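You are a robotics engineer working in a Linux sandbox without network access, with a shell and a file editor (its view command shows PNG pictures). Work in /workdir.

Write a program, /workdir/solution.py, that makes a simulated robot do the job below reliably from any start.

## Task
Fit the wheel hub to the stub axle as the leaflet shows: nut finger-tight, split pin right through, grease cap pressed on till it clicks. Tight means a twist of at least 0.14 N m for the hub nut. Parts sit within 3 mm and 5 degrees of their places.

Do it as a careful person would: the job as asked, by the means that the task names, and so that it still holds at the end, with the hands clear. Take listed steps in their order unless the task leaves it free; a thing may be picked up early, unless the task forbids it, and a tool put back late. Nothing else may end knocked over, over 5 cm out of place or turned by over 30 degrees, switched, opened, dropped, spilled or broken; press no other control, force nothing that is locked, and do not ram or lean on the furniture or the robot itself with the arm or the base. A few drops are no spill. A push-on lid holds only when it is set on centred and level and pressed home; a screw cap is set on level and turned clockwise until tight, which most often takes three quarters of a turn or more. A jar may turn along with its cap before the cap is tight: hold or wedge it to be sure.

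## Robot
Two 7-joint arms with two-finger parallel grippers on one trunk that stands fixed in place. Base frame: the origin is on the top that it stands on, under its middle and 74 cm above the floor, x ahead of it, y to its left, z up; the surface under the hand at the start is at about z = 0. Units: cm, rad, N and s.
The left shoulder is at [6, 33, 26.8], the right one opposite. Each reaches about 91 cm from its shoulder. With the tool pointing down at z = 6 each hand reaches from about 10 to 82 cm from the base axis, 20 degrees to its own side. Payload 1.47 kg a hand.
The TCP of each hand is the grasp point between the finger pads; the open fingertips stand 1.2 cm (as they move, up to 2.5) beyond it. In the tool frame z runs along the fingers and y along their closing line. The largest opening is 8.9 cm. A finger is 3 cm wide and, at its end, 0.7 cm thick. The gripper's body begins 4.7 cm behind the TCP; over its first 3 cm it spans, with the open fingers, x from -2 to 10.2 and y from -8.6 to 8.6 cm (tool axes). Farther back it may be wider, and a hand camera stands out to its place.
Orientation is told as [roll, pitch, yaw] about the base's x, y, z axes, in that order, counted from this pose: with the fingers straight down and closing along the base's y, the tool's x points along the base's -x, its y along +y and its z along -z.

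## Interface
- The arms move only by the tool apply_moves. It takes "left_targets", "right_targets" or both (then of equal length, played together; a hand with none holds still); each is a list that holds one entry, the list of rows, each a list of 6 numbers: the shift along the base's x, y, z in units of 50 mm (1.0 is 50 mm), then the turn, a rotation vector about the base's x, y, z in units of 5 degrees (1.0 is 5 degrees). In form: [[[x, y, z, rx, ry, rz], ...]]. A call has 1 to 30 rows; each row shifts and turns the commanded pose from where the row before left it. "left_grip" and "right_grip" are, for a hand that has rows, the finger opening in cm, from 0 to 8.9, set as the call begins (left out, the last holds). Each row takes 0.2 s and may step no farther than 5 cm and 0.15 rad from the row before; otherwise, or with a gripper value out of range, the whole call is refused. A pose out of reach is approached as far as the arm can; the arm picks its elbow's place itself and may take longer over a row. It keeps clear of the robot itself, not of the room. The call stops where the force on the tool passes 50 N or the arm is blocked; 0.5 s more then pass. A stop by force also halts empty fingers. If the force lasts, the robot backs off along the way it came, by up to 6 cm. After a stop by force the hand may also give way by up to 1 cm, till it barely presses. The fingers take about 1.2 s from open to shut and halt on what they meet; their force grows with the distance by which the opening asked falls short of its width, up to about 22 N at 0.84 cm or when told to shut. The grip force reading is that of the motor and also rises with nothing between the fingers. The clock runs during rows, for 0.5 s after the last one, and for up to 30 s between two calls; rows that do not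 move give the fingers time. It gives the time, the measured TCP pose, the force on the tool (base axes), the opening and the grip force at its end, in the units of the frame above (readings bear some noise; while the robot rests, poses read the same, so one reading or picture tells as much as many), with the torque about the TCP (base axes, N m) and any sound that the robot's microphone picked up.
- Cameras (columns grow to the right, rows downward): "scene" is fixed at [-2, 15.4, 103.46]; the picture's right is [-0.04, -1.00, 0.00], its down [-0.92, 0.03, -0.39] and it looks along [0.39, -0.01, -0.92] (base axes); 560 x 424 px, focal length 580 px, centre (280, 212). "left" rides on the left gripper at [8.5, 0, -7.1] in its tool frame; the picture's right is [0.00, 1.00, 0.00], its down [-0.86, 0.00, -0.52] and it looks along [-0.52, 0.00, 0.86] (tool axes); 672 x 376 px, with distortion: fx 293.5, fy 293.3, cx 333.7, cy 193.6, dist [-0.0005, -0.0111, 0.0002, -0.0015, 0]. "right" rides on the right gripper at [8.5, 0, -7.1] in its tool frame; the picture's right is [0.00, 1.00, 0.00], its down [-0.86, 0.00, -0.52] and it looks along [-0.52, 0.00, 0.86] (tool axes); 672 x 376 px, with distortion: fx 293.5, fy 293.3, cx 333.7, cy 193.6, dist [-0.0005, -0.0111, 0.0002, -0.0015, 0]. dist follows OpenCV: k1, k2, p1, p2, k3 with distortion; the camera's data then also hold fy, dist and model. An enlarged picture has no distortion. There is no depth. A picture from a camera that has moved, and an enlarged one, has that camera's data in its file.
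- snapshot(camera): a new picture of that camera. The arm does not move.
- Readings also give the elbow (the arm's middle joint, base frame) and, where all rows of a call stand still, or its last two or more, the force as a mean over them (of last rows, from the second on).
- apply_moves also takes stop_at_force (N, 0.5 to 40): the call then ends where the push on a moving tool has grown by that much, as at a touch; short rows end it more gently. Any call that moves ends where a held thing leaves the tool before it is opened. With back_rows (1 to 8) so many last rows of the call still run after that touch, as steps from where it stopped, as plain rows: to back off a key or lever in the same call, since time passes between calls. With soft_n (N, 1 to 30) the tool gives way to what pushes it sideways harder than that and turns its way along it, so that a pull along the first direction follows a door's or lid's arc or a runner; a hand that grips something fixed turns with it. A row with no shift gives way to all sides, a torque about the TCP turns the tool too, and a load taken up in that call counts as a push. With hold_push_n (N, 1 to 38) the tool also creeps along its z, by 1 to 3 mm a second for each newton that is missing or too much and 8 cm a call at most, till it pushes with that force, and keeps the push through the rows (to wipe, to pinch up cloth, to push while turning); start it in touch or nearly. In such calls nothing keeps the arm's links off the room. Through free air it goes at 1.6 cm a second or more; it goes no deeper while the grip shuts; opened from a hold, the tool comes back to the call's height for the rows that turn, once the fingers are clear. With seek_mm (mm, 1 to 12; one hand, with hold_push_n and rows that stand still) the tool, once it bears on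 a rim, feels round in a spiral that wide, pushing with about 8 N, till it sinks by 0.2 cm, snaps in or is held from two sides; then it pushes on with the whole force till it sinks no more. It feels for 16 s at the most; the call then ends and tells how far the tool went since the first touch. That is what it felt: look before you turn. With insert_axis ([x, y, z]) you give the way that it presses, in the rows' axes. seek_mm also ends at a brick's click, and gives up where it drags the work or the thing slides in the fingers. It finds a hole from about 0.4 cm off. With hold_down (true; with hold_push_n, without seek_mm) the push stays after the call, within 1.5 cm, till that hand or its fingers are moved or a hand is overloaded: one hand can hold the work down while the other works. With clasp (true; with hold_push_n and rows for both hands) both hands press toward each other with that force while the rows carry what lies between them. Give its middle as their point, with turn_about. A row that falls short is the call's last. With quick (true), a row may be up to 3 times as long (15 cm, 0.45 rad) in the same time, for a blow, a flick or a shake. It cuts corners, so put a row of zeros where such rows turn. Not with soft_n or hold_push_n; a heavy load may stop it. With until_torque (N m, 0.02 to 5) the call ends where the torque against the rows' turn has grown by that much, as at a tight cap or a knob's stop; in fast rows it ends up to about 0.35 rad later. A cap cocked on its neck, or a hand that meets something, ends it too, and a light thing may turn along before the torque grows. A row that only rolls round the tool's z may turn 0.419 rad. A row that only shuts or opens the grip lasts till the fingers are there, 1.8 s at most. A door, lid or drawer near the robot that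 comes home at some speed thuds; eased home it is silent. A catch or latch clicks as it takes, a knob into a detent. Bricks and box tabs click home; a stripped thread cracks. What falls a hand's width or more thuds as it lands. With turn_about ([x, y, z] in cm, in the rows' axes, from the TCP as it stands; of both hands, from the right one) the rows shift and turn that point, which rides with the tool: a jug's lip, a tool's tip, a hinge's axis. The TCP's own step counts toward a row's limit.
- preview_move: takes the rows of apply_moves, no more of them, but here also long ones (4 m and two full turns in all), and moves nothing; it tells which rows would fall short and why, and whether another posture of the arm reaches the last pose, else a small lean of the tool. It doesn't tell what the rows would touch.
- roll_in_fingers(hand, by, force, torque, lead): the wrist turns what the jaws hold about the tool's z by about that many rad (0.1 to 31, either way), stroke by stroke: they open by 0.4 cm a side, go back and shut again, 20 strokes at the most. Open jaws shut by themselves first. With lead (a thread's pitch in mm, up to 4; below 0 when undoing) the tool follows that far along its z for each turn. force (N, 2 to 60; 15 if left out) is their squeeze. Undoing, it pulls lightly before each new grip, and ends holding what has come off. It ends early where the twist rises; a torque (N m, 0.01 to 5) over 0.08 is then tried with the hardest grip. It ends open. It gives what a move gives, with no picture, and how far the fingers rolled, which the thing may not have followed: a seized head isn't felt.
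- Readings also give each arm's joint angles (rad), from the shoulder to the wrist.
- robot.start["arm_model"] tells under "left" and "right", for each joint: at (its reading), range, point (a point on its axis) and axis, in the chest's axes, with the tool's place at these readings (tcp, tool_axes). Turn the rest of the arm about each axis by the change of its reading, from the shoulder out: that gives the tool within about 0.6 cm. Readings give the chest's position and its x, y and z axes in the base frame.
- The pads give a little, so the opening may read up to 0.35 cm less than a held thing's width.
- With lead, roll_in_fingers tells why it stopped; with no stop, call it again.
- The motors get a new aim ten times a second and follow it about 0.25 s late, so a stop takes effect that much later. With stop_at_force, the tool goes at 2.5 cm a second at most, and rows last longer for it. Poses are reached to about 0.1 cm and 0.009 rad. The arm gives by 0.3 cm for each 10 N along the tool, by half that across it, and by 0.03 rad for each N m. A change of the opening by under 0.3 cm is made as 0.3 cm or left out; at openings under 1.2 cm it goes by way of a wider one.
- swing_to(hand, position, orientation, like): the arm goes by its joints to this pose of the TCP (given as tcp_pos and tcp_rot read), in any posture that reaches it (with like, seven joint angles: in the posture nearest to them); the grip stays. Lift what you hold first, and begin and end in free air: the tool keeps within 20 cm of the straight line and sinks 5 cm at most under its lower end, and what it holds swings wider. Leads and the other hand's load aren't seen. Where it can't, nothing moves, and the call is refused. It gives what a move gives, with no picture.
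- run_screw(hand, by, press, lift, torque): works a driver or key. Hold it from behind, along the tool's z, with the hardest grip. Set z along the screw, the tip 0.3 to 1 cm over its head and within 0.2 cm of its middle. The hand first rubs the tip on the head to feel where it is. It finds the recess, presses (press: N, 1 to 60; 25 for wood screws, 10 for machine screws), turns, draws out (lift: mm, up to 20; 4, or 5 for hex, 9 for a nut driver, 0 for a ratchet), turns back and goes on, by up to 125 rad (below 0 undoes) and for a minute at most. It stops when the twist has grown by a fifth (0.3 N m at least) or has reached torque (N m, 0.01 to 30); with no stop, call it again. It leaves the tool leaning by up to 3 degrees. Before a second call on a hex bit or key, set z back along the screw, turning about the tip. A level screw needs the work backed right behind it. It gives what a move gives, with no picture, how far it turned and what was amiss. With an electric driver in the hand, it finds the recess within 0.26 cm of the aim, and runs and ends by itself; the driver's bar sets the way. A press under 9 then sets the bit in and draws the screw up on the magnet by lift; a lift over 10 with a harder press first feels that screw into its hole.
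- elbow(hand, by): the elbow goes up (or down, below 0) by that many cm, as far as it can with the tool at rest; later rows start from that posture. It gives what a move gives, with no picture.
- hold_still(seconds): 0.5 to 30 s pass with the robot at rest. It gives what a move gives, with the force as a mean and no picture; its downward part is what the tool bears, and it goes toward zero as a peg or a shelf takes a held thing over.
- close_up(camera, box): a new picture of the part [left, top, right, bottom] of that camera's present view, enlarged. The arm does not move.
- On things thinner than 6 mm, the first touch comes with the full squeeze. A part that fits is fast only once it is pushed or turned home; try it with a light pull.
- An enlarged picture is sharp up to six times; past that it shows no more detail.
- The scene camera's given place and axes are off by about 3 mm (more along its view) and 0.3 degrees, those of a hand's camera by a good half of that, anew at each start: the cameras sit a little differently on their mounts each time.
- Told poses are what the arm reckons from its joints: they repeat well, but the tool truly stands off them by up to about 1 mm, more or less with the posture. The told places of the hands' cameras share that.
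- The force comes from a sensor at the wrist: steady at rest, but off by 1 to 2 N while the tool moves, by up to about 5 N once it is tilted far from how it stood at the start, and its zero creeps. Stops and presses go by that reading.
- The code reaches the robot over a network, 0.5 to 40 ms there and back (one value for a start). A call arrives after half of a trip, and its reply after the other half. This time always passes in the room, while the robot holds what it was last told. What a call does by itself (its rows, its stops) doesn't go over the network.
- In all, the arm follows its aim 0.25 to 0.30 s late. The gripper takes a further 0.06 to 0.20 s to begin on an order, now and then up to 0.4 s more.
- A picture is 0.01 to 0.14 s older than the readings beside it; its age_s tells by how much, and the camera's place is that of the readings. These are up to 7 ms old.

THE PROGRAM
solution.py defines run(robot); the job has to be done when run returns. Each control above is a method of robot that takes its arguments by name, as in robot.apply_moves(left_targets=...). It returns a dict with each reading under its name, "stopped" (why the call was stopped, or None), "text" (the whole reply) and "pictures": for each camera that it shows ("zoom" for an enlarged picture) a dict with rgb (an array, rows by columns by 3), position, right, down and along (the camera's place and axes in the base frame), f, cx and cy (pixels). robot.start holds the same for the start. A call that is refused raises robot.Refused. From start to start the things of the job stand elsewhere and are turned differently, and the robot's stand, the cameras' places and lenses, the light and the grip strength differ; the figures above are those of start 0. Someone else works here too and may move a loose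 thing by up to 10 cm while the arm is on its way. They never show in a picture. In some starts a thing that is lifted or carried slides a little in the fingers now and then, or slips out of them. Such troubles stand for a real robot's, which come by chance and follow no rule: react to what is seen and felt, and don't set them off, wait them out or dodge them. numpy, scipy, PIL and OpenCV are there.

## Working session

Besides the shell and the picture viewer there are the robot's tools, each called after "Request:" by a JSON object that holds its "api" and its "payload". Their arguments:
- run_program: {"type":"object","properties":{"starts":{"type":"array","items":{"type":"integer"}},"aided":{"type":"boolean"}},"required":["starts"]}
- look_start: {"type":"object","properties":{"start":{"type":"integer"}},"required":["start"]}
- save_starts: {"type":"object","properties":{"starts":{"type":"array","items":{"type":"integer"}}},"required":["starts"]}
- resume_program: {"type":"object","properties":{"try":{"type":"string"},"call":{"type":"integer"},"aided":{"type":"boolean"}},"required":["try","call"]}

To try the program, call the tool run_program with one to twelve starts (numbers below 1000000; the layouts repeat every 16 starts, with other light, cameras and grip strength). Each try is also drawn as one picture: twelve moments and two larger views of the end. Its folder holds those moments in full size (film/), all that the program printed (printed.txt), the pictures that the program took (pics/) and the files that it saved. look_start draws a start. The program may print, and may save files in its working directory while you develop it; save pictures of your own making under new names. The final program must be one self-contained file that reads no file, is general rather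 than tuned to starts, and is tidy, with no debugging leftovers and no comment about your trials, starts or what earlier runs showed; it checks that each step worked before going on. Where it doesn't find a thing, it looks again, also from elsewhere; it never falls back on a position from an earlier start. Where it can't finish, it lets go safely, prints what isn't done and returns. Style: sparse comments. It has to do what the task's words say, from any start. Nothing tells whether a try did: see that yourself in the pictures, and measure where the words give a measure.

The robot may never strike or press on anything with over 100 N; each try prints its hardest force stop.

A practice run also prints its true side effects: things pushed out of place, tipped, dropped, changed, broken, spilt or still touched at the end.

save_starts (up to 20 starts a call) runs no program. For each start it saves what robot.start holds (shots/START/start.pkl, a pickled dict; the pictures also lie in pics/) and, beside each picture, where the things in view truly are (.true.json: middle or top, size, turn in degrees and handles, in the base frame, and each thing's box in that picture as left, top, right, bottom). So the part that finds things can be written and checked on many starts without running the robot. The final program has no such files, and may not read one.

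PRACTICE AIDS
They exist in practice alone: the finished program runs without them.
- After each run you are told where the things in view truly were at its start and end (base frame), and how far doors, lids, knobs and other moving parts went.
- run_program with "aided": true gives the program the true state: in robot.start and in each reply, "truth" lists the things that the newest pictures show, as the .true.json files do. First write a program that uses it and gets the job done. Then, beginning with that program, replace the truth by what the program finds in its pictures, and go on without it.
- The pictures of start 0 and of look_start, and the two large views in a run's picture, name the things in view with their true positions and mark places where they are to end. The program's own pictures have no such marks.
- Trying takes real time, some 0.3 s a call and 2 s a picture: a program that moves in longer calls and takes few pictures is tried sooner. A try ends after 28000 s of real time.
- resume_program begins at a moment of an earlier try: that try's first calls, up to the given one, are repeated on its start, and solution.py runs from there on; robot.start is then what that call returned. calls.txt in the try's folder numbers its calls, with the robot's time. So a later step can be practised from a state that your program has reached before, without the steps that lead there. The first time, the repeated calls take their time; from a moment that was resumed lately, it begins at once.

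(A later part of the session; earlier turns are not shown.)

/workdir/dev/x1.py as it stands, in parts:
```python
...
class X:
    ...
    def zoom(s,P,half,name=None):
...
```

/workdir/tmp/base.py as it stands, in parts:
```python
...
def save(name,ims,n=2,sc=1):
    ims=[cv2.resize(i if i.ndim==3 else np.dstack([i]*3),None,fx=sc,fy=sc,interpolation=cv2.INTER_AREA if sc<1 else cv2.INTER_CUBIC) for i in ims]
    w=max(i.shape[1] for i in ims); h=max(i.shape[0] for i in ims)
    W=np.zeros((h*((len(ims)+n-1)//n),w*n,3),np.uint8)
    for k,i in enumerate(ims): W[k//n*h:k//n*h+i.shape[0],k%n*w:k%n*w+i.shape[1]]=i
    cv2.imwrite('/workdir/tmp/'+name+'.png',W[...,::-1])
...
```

```bash
cd /workdir && cat tmp/sh.py; cat tmp/pp.py; sed -n 175,420p runs/072_start158/calls.txt | awk '{printf "%s:%s:%s  ", $1,$2,substr($4,1,5)} END{print ""}' | fold -w 220; ls runs/072_start158/pics | grep png | sed -n 20,110p | tr '\n' ' '
```

```text
# sh.py run n1 n2 ... : zoom pictures at or just before those calls
exec(open('/workdir/tmp/base.py').read())
ims=[]
for a in sys.argv[1:]:
    run,ns=a.split(':'); V=run_views(run)
    for n in ns.split(','):
        m=max(k for k in V if k<=int(n)); im=np.array(Image.open(V[m][0]).convert('RGB'))[:,110:560].copy()
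        cv2.putText(im,f'{run[-2:]}:{m}',(5,22),0,0.8,(255,255,0),2); ims.append(im)
save('m',ims,4,0.75)
# pp.py run t0 t1 [every] : the program's pictures between two robot times, by order of the picture calls
import sys,glob,cv2,numpy as np
from PIL import Image
d=glob.glob(f'/workdir/runs/{sys.argv[1]}*')[0]; t0,t1=map(float,sys.argv[2:4]); ev=int(sys.argv[4]) if sys.argv[4:] else 1
calls=[l.split() for l in open(d+'/calls.txt') if 'close_up' in l or 'snapshot' in l]
fs=sorted([f for f in glob.glob(d+'/pics/*.png') if not f.split('/')[-1].startswith('000')],key=lambda f:int(f.split('/')[-1].split('_')[0]))
print(len(calls),len(fs))
ims=[]
for c,f in list((c,f) for c,f in zip(calls,fs) if t0<=float(c[1])<=t1)[::ev][:24]:
    im=np.array(Image.open(f).convert('RGB')); im=im[:,110:560] if 'zoom' in f else cv2.copyMakeBorder(cv2.resize(im,(450,252)),62,62,0,0,0)
    im=cv2.resize(im,(450,376)); cv2.putText(im,f'#{c[0]} {float(c[1]):.0f}s',(5,30),0,1.0,(255,255,0),2); ims.append(cv2.resize(im,None,fx=.55,fy=.55,interpolation=cv2.INTER_AREA))
n=6; h,w=ims[0].shape[:2]; W=np.zeros((h*((len(ims)+n-1)//n),w*n,3),np.uint8)
for k,i in enumerate(ims): W[k//n*h:k//n*h+h,k%n*w:k%n*w+w]=i
Image.fromarray(W).save('/workdir/tmp/m.png')
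175:258.6:apply  176:259.6:swing  177:260.4:apply  178:261.2:apply  179:261.2:close  180:275.3:apply  181:276.3:swing  182:276.4:close  183:282.0:apply  184:283.3:swing  185:283.3:close  186:286.5:apply  187:286.6:close 
 188:300.2:apply  189:301.5:swing  190:301.5:close  191:307.7:apply  192:309.3:swing  193:309.3:close  194:313.1:apply  195:314.3:swing  196:314.3:close  197:329.5:apply  198:330.6:swing  199:330.6:close  200:336.2:apply
  201:337.6:swing  202:337.6:close  203:340.8:apply  204:341.8:swing  205:341.9:close  206:355.2:apply  207:356.4:swing  208:356.4:close  209:362.1:apply  210:363.6:swing  211:363.6:close  212:366.8:apply  213:367.9:swin
g  214:367.9:close  215:373.4:apply  216:374.6:swing  217:374.7:close  218:380.3:apply  219:381.9:swing  220:382.6:apply  221:382.7:close  222:385.9:apply  223:386.9:swing  224:386.9:close  225:392.4:apply  226:393.6:swi
ng  227:393.6:close  228:399.2:apply  229:400.7:swing  230:400.8:close  231:406.4:apply  232:407.8:swing  233:407.9:close  234:414.6:apply  235:416.0:swing  236:416.0:close  237:421.0:apply  238:422.3:swing  239:423.1:ap
ply  240:423.8:apply  241:423.8:close  242:430.5:apply  243:431.8:apply  244:433.6:swing  245:433.6:close  246:439.5:apply  247:440.8:swing  248:440.8:close  249:446.5:apply  250:447.2:apply  251:448.0:apply  252:448.0:c
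lose  253:451.2:apply  254:452.0:apply  255:452.7:apply  256:452.8:close  257:457.6:apply  258:459.0:apply  259:459.0:close  260:459.9:apply  261:462.6:apply  262:463.4:apply  263:465.3:apply  264:466.7:apply  265:468.2:
apply  266:469.7:apply  267:470.5:apply  268:472.3:apply  269:473.4:apply  270:474.4:apply  271:474.4:snaps  272:479.4:apply  273:480.6:apply  274:480.6:close  275:486.2:apply  276:486.2:close  277:489.5:apply  278:490.2
:apply  279:491.0:apply  280:491.0:close  281:496.8:apply  282:498.0:apply  283:504.6:apply  284:506.5:apply  285:507.3:apply  286:508.6:apply  287:512.0:apply  288:514.0:apply  289:515.8:apply  290:517.6:apply  291:519.
3:apply  292:520.1:apply  293:520.1:snaps  294:524.0:apply  295:524.0:snaps  296:530.8:apply  297:531.8:apply  298:533.5:swing  299:534.7:apply  300:534.7:close  301:540.4:apply  302:541.8:swing  303:541.8:close  304:545
.0:apply  305:546.0:swing  306:546.0:close  307:560.2:apply  308:561.3:swing  309:561.3:close  310:567.5:apply  311:569.1:swing  312:569.2:close  313:573.0:apply  314:574.1:swing  315:574.1:close  316:589.9:apply  317:59
1.0:swing  318:591.0:close  319:596.7:apply  320:598.0:swing  321:598.0:close  322:601.2:apply  323:601.2:close  324:615.0:apply  325:616.4:swing  326:616.4:close  327:622.0:apply  328:623.5:swing  329:623.5:close  330:6
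26.8:apply  331:627.8:swing  332:627.8:close  333:639.8:apply  334:643.2:apply  335:644.4:swing  336:644.4:snaps  337:645.8:apply  338:646.9:apply  339:646.9:close  340:650.8:apply  341:650.8:close  342:655.2:apply  343:
655.9:apply  344:656.7:apply  345:656.7:close  346:665.6:apply  347:667.0:apply  348:668.5:swing  349:668.5:close  350:669.3:apply  351:674.9:apply  352:675.8:apply  353:675.9:close  354:676.9:apply  355:680.0:apply  356
:680.8:apply  357:680.8:close  358:687.5:apply  359:688.5:swing  360:688.5:close  361:694.1:apply  362:695.6:swing  363:695.6:close  364:698.8:apply  365:699.8:swing  366:699.9:close  367:705.4:apply  368:706.6:swing  36
9:706.6:close  370:712.2:apply  371:713.8:swing  372:713.8:close  373:717.0:apply  374:718.0:swing  375:718.1:close  376:724.8:apply  377:726.2:swing  378:726.2:snaps  379:730.4:apply  380:730.4:close  381:736.1:apply  3
82:736.2:close  383:739.4:apply  384:739.4:close  385:746.7:apply  386:747.9:swing  387:747.9:snaps  388:754.5:apply  389:755.3:apply  390:755.3:snaps  391:756.9:apply  392:756.9:close  393:762.5:apply  394:762.5:close  
395:766.3:apply  396:767.1:apply  397:767.8:apply  398:767.9:close  399:772.9:apply  400:774.0:swing  401:774.0:close  402:779.6:apply  403:779.7:close  404:782.9:apply  405:783.6:apply  406:784.4:apply  407:784.4:close 
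 408:791.2:apply  409:794.1:apply  410:794.8:apply  411:795.6:apply  412:795.6:snaps  413:797.6:apply  414:798.8:swing  415:800.3:apply  416:801.1:apply  417:801.1:close  418:806.7:apply  419:808.3:swing  420:808.4:close
  
052_left.png 053_zoom.png 054_zoom.png 055_zoom.png 056_zoom.png 057_zoom.png 063_left.png 064_zoom.png 065_zoom.png 066_zoom.png 071_zoom.png 096_left.png 1002_left.png 1006_zoom.png 1009_zoom.png 1012_zoom.png 1017_left.png 1020_left.png 1023_left.png 1026_left.png 102_zoom.png 1030_zoom.png 1034_zoom.png 1037_zoom.png 1040_zoom.png 1044_zoom.png 1047_zoom.png 1051_left.png 1057_zoom.png 1063_zoom.png 1067_zoom.png 1071_left.png 1075_zoom.png 1079_zoom.png 1082_zoom.png 1087_left.png 108_zoom.png 1091_zoom.png 1095_zoom.png 1097_zoom.png 1101_zoom.png 1105_zoom.png 1109_zoom.png 1113_left.png 1116_left.png 1121_zoom.png 1122_zoom.png 1126_zoom.png 1130_left.png 1134_zoom.png 1137_zoom.png 1139_zoom.png 113_zoom.png 1142_zoom.png 1145_zoom.png 1148_zoom.png 1152_zoom.png 1155_zoom.png 1158_zoom.png 1161_zoom.png 1164_zoom.png 1167_zoom.png 1170_zoom.png 1174_zoom.png 1178_zoom.png 117_zoom.png 1181_zoom.png 1184_zoom.png 1189_zoom.png 1192_zoom.png 1195_zoom.png 1198_zoom.png 1200_zoom.png 1203_zoom.png 1206_zoom.png 1210_left.png 1215_zoom.png 1217_zoom.png 1219_zoom.png 1223_left.png 1226_zoom.png 1230_zoom.png 1234_zoom.png 1238_zoom.png 1241_zoom.png 1244_zoom.png 1248_zoom.png 1251_zoom.png 1254_zoom.png 1257_left.png 1260_left.png 
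```

```bash
cd /workdir && python3 tmp/pp.py 072_start158 205 400
```

```text
379 379
```

View /workdir/tmp/m.png

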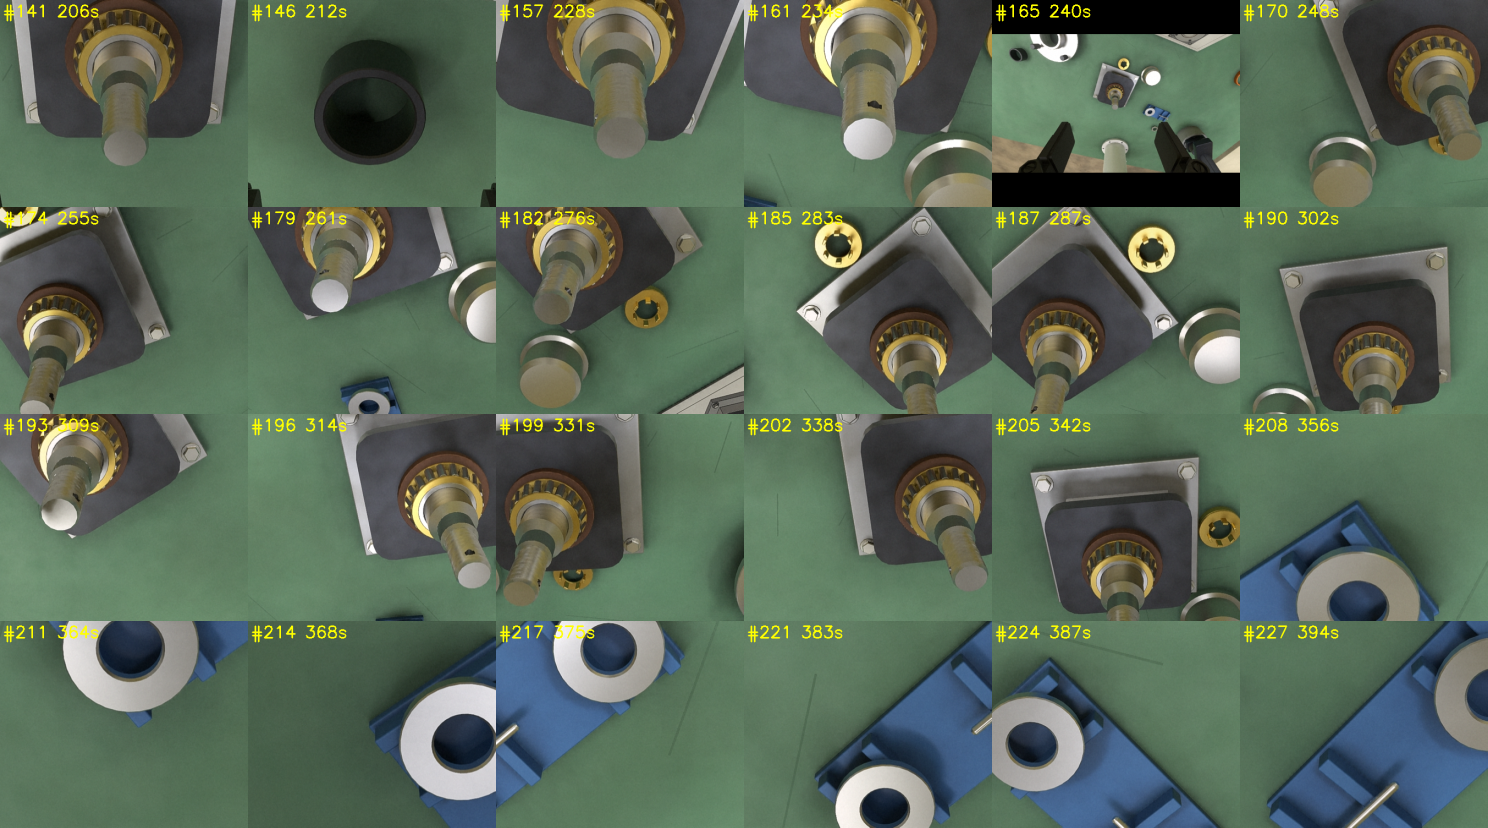

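```bash
cd /workdir && python3 tmp/pp.py 072_start158 400 600
```

```text
379 379
```

View /workdir/tmp/m.png

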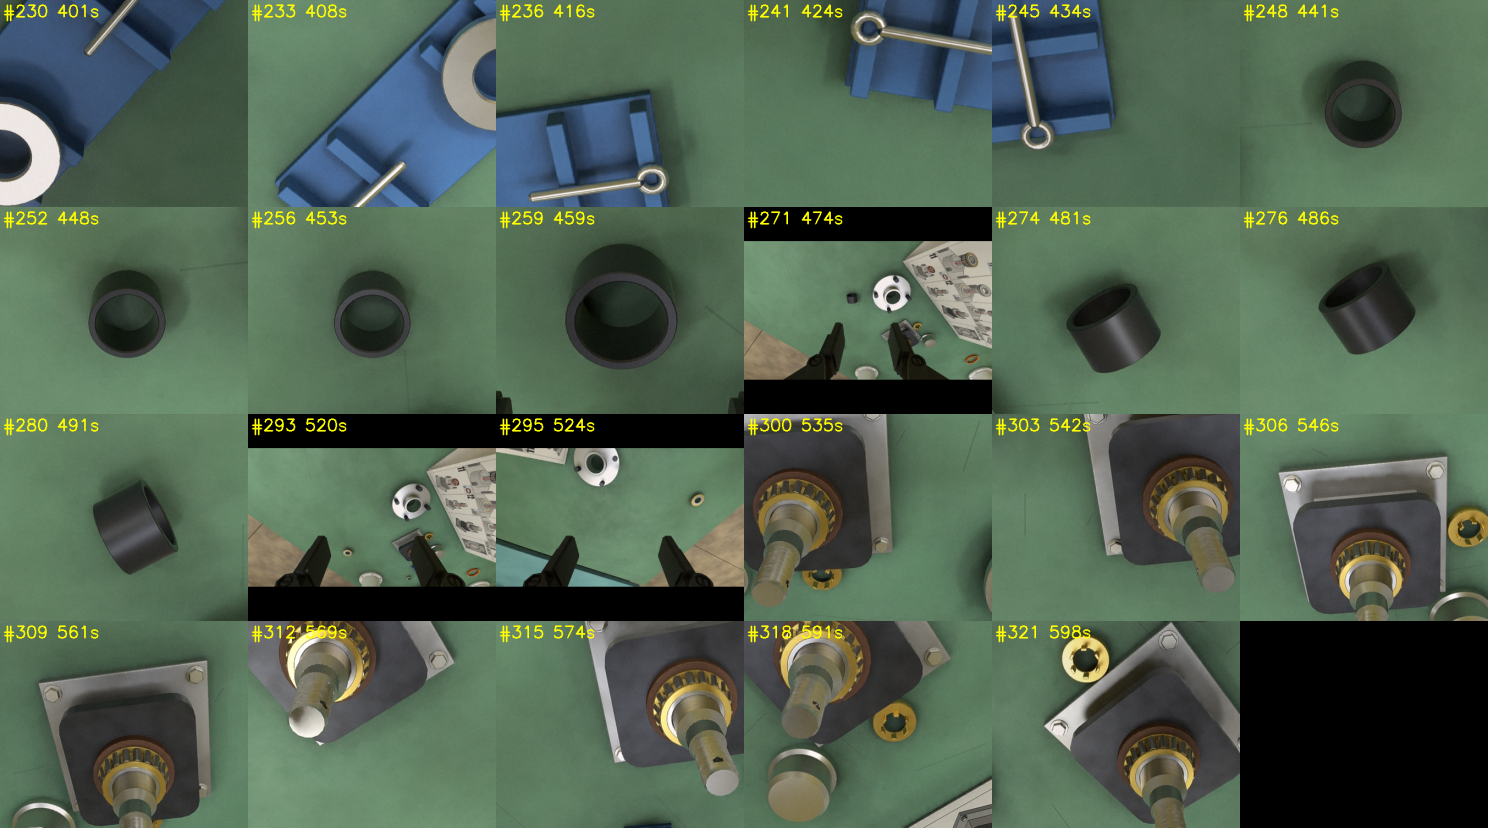

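```bash
cd /workdir && python3 - <<'P'
import glob,numpy as np,cv2
from PIL import Image
ims=[]
for s in [149,150,151,152,153,154,155,156,157,159,160]:
    d=f'runs/072_start{s}'
    fs=sorted(glob.glob(d+'/film/*.png'))
    a,b=[np.array(Image.open(f).convert('RGB')) for f in (fs[0],fs[-1])]
    im=np.hstack([cv2.resize(x,(330,250),interpolation=cv2.INTER_AREA) for x in (a,b)])
    cv2.putText(im,str(s),(5,25),0,0.9,(255,255,0),2); ims.append(im)
    print(s, repr(open(d+'/printed.txt').read()))
ims.append(np.zeros_like(ims[0]))
W=np.vstack([np.hstack(ims[k:k+3]) for k in range(0,12,3)])
Image.fromarray(W).save('tmp/ends.png'); print(W.shape)
rows=[]
for s in [149,150,151,152,153,154,155,156,157,159,160]:
    d=f'runs/072_start{s}'
    fs=sorted([f for f in glob.glob(d+'/pics/*zoom.png')],key=lambda f:int(f.split('/')[-1].split('_')[0]))[-9:]
    r=np.hstack([cv2.resize(np.array(Image.open(f).convert('RGB'))[:,130:540],(176,160),interpolation=cv2.INTER_AREA) for f in fs])
    cv2.putText(r,str(s),(5,25),0,0.8,(255,255,0),2); rows.append(r)
Image.fromarray(np.vstack(rows[:6])).save('tmp/last1.png'); Image.fromarray(np.vstack(rows[6:])).save('tmp/last2.png')
P
```

```text
149 ''
150 ''
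151 ''
152 ''
153 ''
154 ''
155 ''
156 ''
157 ''
159 ''
160 ''
(1000, 1980, 3)
```

View /workdir/tmp/ends.png

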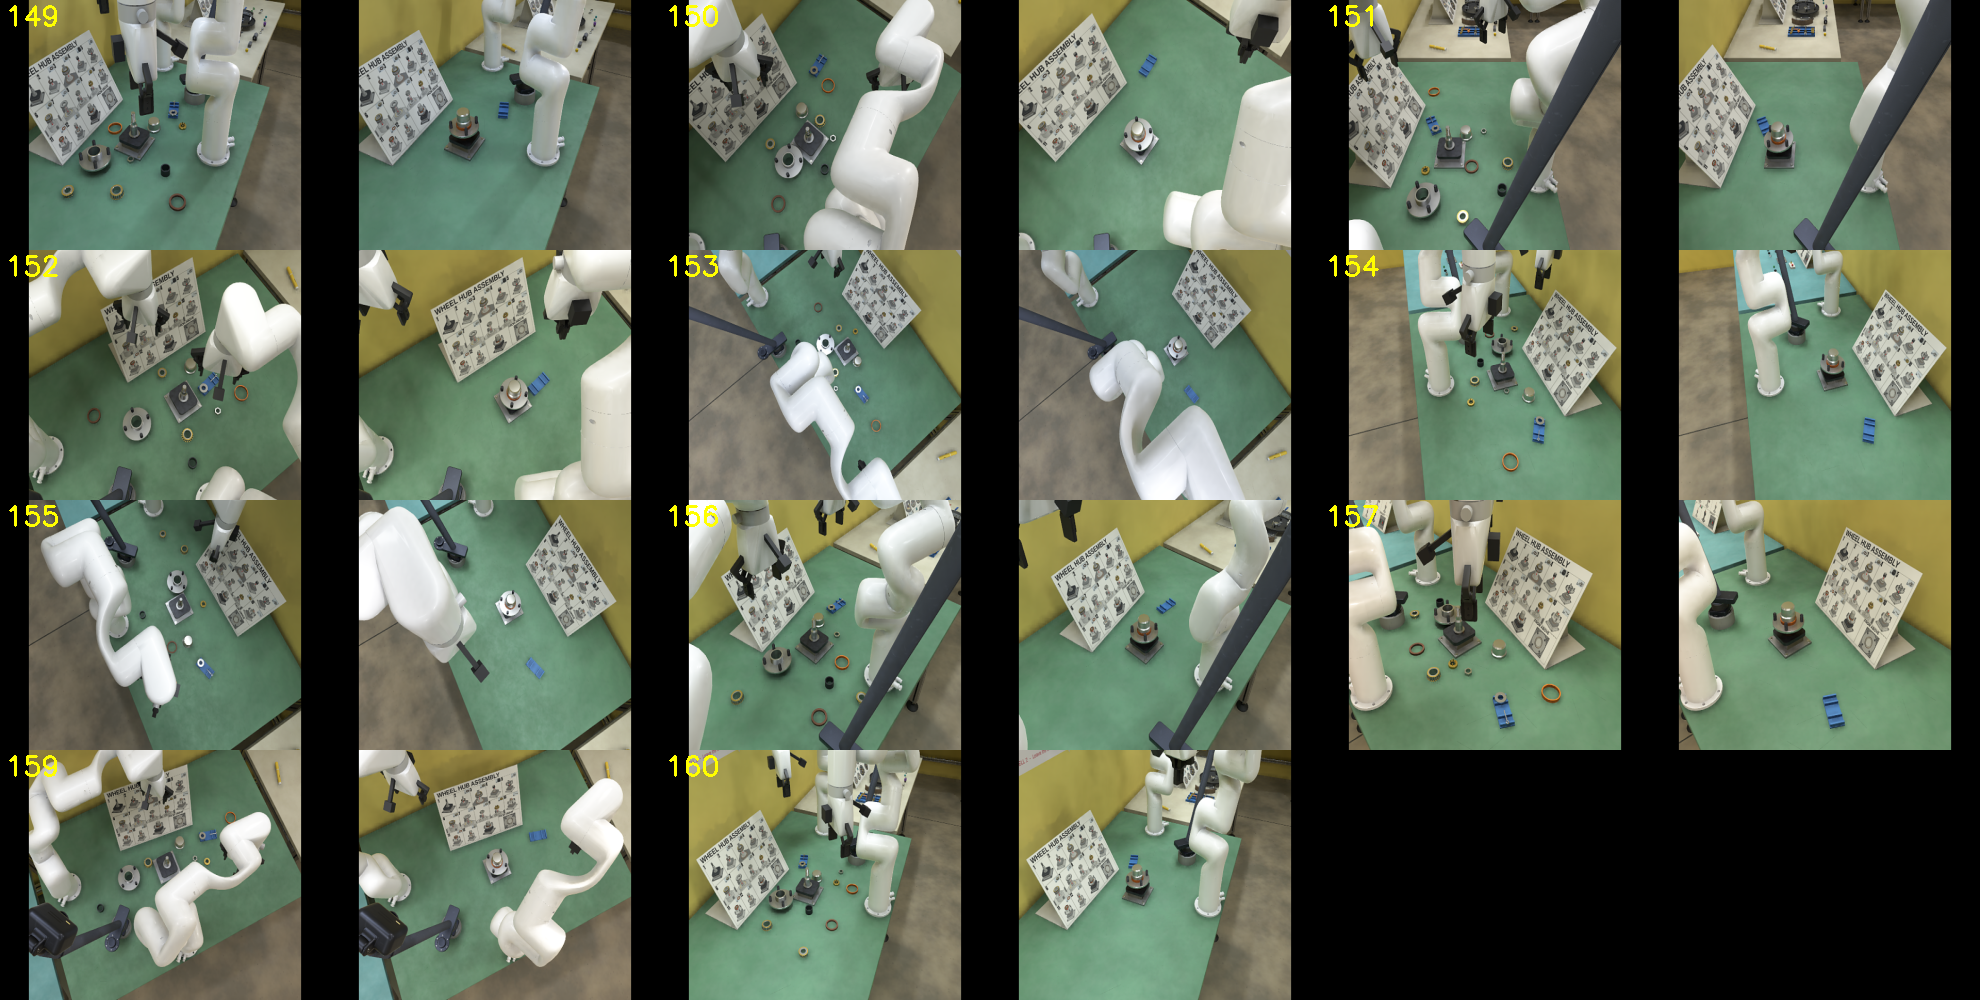

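View /workdir/tmp/last1.png

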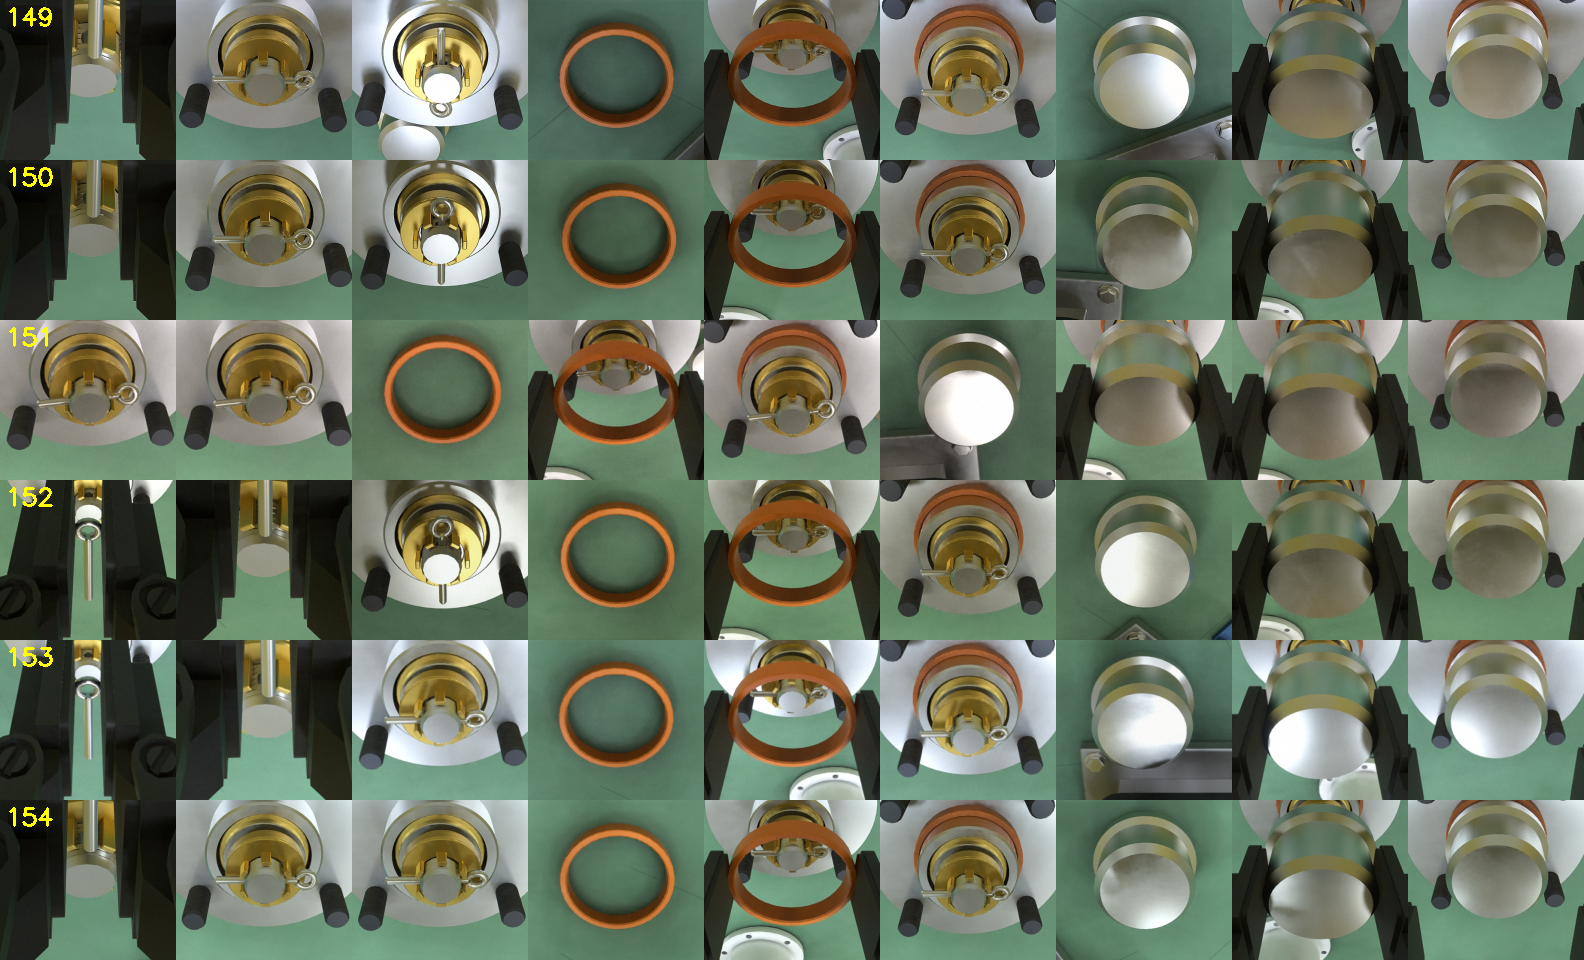

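View /workdir/tmp/last2.png

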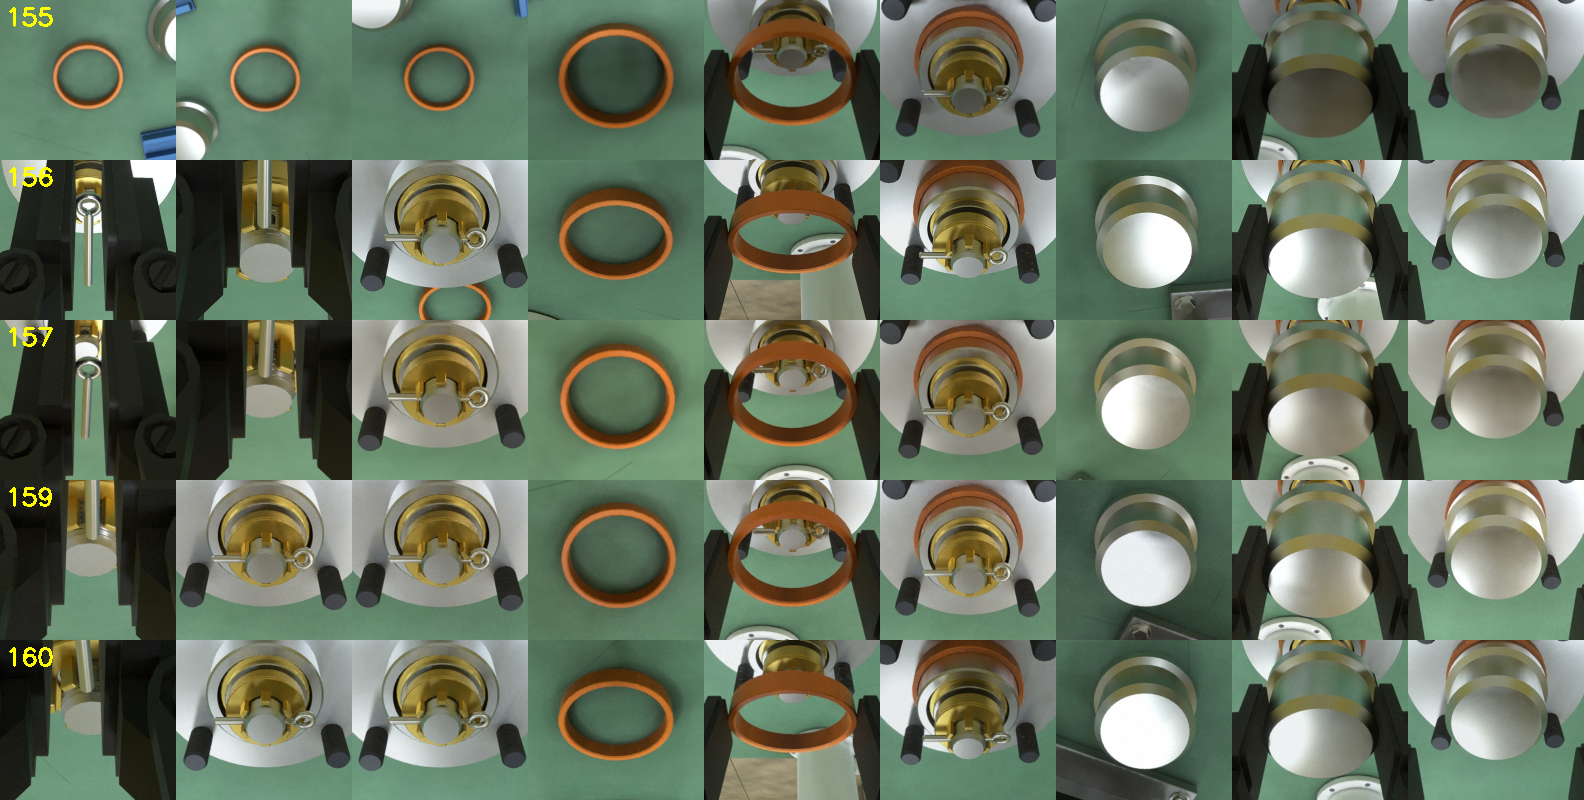

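```bash
cd /workdir && for s in 149 150 151 152 153 154 155 156 157 159 160; do echo -n "$s snapshots at: "; grep snapshot runs/072_start$s/calls.txt | awk '{printf "%s ", $2}'; echo; done; cat > solution.py <<'E'
def run(robot):
    print(robot.start["text"][:900])
    print(robot.hold_still(seconds=4)["text"][:900])
E
```

```text
149 snapshots at: 5.0 5.0 55.1 65.5 71.5 
150 snapshots at: 5.4 5.4 52.4 61.2 66.5 
151 snapshots at: 5.2 5.2 51.9 58.7 65.6 130.7 173.6 340.6 405.9 
152 snapshots at: 4.9 4.9 51.7 60.2 67.7 195.8 
153 snapshots at: 5.3 5.4 52.5 62.4 68.8 
154 snapshots at: 5.0 5.1 54.0 61.8 67.8 74.1 
155 snapshots at: 5.9 5.9 57.3 65.1 71.1 77.1 88.4 562.5 
156 snapshots at: 4.7 4.7 51.0 58.5 67.7 457.1 
157 snapshots at: 5.7 5.7 55.9 63.0 69.0 113.3 
159 snapshots at: 5.4 5.5 54.2 62.4 68.9 74.1 
160 snapshots at: 4.6 4.7 52.4 60.7 67.0 
```

Request:
{"api": "resume_program", "payload": {"try": "072_start158", "call": 288, "aided": true}}

```text
start 158: the program ran to its end; ended at 519 s after 1 calls; force stops 0; side effects: wh spacer on the floor; picture: runs/073_start158/film.png
truly, at the start (base frame, cm): large taper bearing middle [67.8, 35.9, 0.8], turned 151.0 degrees; black bearing spacer middle [45.2, 34.3, 1.1], turned -121.0 degrees; wheel hub middle [53.0, 27.4, 2.7], turned 133.0 degrees; small taper bearing middle [25.9, 46.2, 0.7], turned 32.0 degrees; thrust washer middle [20.2, 12.2, 1.5], turned -139.0 degrees; slotted nut lock middle [39.4, 14.4, 0.9], turned -54.0 degrees; split pin middle [15.5, 8.1, 1.5], turned -139.0 degrees; orange centring ring middle [19.5, -19.7, 0.5], turned 62.0 degrees; hub nut middle [10.4, 12.7, 0.5], turned 129.0 degrees; grease cap middle [32.8, 8.3, 1.9], turned -87.0 degrees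; leaflet middle [55.0, 3.2, 13.3], turned -133.0 degrees; ribbed parts rest middle [17.7, 10.0, 0.7], turned -139.0 degrees
truly, at the end (base frame, cm): brown grease seal middle [34.0, 19.8, 4.6], turned -85.0 degrees; large taper bearing middle [33.9, 19.8, 5.8], turned 122.0 degrees; black bearing spacer middle [63.0, 118.5, -72.0], turned -131.0 degrees; wheel hub middle [53.0, 27.4, 2.7], turned 133.0 degrees; small taper bearing middle [25.9, 46.2, 0.7], turned 32.0 degrees; thrust washer middle [20.2, 12.2, 1.5], turned -139.0 degrees; slotted nut lock middle [39.4, 14.4, 0.9], turned -54.0 degrees; split pin middle [15.5, 8.1, 1.5], turned -139.0 degrees; orange centring ring middle [19.5, -19.7, 0.5], turned 62.0 degrees; hub nut middle [10.4, 12.7, 0.5], turned 129.0 degrees; grease cap middle [32.8, 8.3, 1.9], turned -87.0 degrees; leaflet middle [55.0, 3.2, 13.3], turned -133.0 degrees
time_s: 514.0
left_tcp_pos: [55.33, 43.77, 9.89]
left_tcp_rot: [0.0, 0.17, 2.799]
left_ft_force: [0.0, 0.1, -0.3]
left_moment: [-0.03, 0.0, 0.0]
left_opening: 0.0
left_finger_force: 20.9
left_joint angles: [-0.279, 0.216, 0.042, 2.218, 0.157, 0.571, -0.71]
left_elbow: [17.03, 35.91, 54.32]
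right_tcp_pos: [22.11, -13.92, 60.0]
right_tcp_rot: [0.0, -0.002, 0.0]
right_ft_force: [-0.1, -0.7, -0.5]
right_moment: [0.11, -0.03, 0.0]
right_opening: 8.87
right_finger_force: 0.0
right_joint angles: [0.77, -0.295, 0.061, 1.15, 0.021, 2.285, -2.302]
right_elbow: [3.29, -35.2, 56.4]
left joints allow a turn about the tool's z of: [2.443, -4.363]
chest position: [0.01, -0.0, 26.81]
chest axes: [[1.0, 0.0, 0.0], [0.0, 1.0, 0.0], [0.0, 0.0, 1.0]]
stopped in row 6 (left hand): the held thing left the tool; the commanded pose is now the measured one
time_s: 518.5
left_tcp_pos: [55.34, 43.74, 9.89]
left_tcp_rot: [0.0, 0.17, 2.799]
left_ft_force: [0.6, -0.1, -0.5]
left_mean force: [0.33, 0.19, -0.41]
left_moment: [0.0, 0.08, -0.01]
left_opening: 0.0
left_finger_force: 21.0
left_joint angles: [-0.279, 0.216, 0.042, 2.218, 0.157, 0.571, -0.709]
left_elbow: [17.03, 35.91, 54.32]
right_tcp_pos: [22.11, -13.92, 60.0]
right_tcp_rot: [-0.001, -0.002, 0.0]
right_ft_force: [-0.1, -0.7, -0.5]
right_mean force: [-0.13, -0.68, -0.51]
right_moment: [0.11, -0.02, -0.01]
right_opening: 8.87
right_finger_force: 0.1
right_joint angles: [0.77, -0.295, 0.061, 1.15, 0.021, 2.285, -2.302]
right_elbow: [3.29, -35.2, 56.4]
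chest position: [0.01, -0.0, 26.81]
chest axes: [[1.0, 0.0, 0.0], [0.0, 1.0, 0.0], [0.0, 0.0, 1.0]]
heard: thud, thud
```

```bash
cd /workdir && cp tmp/final_072.py solution.py && cmp solution.py runs/072_start158/solution.py && echo restored
```

```text
restored
```

```bash
cd /workdir && python3 tmp/pp.py 072_start151 75 440 2 && cp tmp/m.png tmp/m151.png && python3 - <<'P'
import glob,cv2,numpy as np
from PIL import Image
rows=[]
for s,t in ((151,130.7),(151,173.6),(151,340.6),(151,405.9),(152,195.8),(155,562.5),(156,457.1),(157,113.3)):
    d=f'runs/072_start{s}'
    allc=[l.split() for l in open(d+'/calls.txt')]
    calls=[c for c in allc if c[3] in('close_up','snapshot')]
    fs=sorted([f for f in glob.glob(d+'/pics/*.png') if not f.split('/')[-1].startswith('000')],key=lambda f:int(f.split('/')[-1].split('_')[0]))
    k=[i for i,c in enumerate(calls) if abs(float(c[1])-t)<0.01 and c[3]=='snapshot'][0]
    n=int(calls[k][0]); n0=int(calls[k-3][0])
    print(s,t,' '.join(f"{c[3][:2]}{float(c[1])-float(p[1]):.1f}" for p,c in zip(allc[n0-2:n],allc[n0-1:n])))
    ims=[]
    for c,f in list(zip(calls,fs))[k-3:k+5]:
        im=np.array(Image.open(f).convert('RGB')); im=im[:,110:560] if 'zoom' in f else cv2.copyMakeBorder(cv2.resize(im,(450,252)),62,62,0,0,0)
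        im=cv2.resize(im,(450,376)); cv2.putText(im,f'{s} {float(c[1]):.0f}s',(5,40),0,1.4,(255,255,0),3); ims.append(cv2.resize(im,None,fx=.42,fy=.42,interpolation=cv2.INTER_AREA))
    rows.append(np.hstack(ims))
Image.fromarray(np.vstack(rows)).save('tmp/m.png')
P
```

```text
82 82
151 130.7 cl0.0 ap0.9 ap0.7 ap0.7 ap5.8 ap1.3 ap1.9 cl0.1 ap4.6 ap5.1 ap1.7 ap0.8 cl0.0 ap0.8 ap2.7 ap0.7 ap2.0 ap1.1 ap1.7 ap1.8 ap5.5 sw1.1 sn0.0
151 173.6 cl0.0 ap0.8 ap3.7 ap1.0 cl0.0 ap8.4 ap1.8 ap0.7 cl0.1 ap0.8 ap2.7 ap0.7 ap2.0 ap1.1 ap1.7 ap1.8 ap5.5 sw1.3 ap0.7 sn0.0
151 340.6 cl0.0 ap0.8 ap0.8 ap3.1 ap1.1 ap1.6 cl0.0 ap3.0 ap1.9 cl0.0 ap0.8 ap2.7 ap2.0 ap2.1 ap1.3 ap1.2 ap1.7 ap1.7 ap1.0 sn0.0
151 405.9 cl0.0 ap5.6 ap0.7 ap0.7 cl0.0 ap3.4 cl0.0 ap9.9 ap1.3 ap0.8 ap6.5 ap1.9 ap0.7 ap1.4 ap3.3 ap1.5 sw0.6 ap0.8 ap0.7 ap6.5 ap1.6 ap1.9 ap2.1 ap1.8 ap3.7 sw1.1 sn0.0
152 195.8 cl0.1 ap0.9 ap0.8 ap6.0 ap1.4 ap2.0 cl0.0 ap3.2 ap1.1 ap0.8 cl0.1 ap0.9 ap2.7 ap1.2 ap1.8 ap1.5 ap4.2 sw1.3 ap0.8 sn0.1
155 562.5 cl0.1 ap1.2 ap4.0 ap2.6 ap1.1 ap0.8 ap0.8 ap1.2 ap1.2 ap3.2 ap0.8 ap0.8 cl0.1 ap3.7 sw1.2 ap1.4 cl0.0 ap1.7 ap2.8 ap2.0 ap2.0 ap1.6 ap1.4 ap1.7 ap1.8 ap1.2 ap1.1 sn0.0
156 457.1 cl0.0 ap0.8 ap1.8 cl0.0 ap1.1 ap2.9 ap1.3 ap1.9 cl0.1 ap1.7 ap2.5 ap0.9 ap2.4 sw0.9 sn0.0
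157 113.3 cl0.9 cl0.6 ap5.2 ap2.2 cl0.0 ap0.9 ap2.8 ap3.5 ap0.8 ap1.4 ap0.8 ap1.6 ap4.3 sw1.4 ap0.8 ap6.6 ap1.9 ap1.8 ap2.0 ap1.8 ap1.2 ap0.8 ap0.7 sn0.1
```

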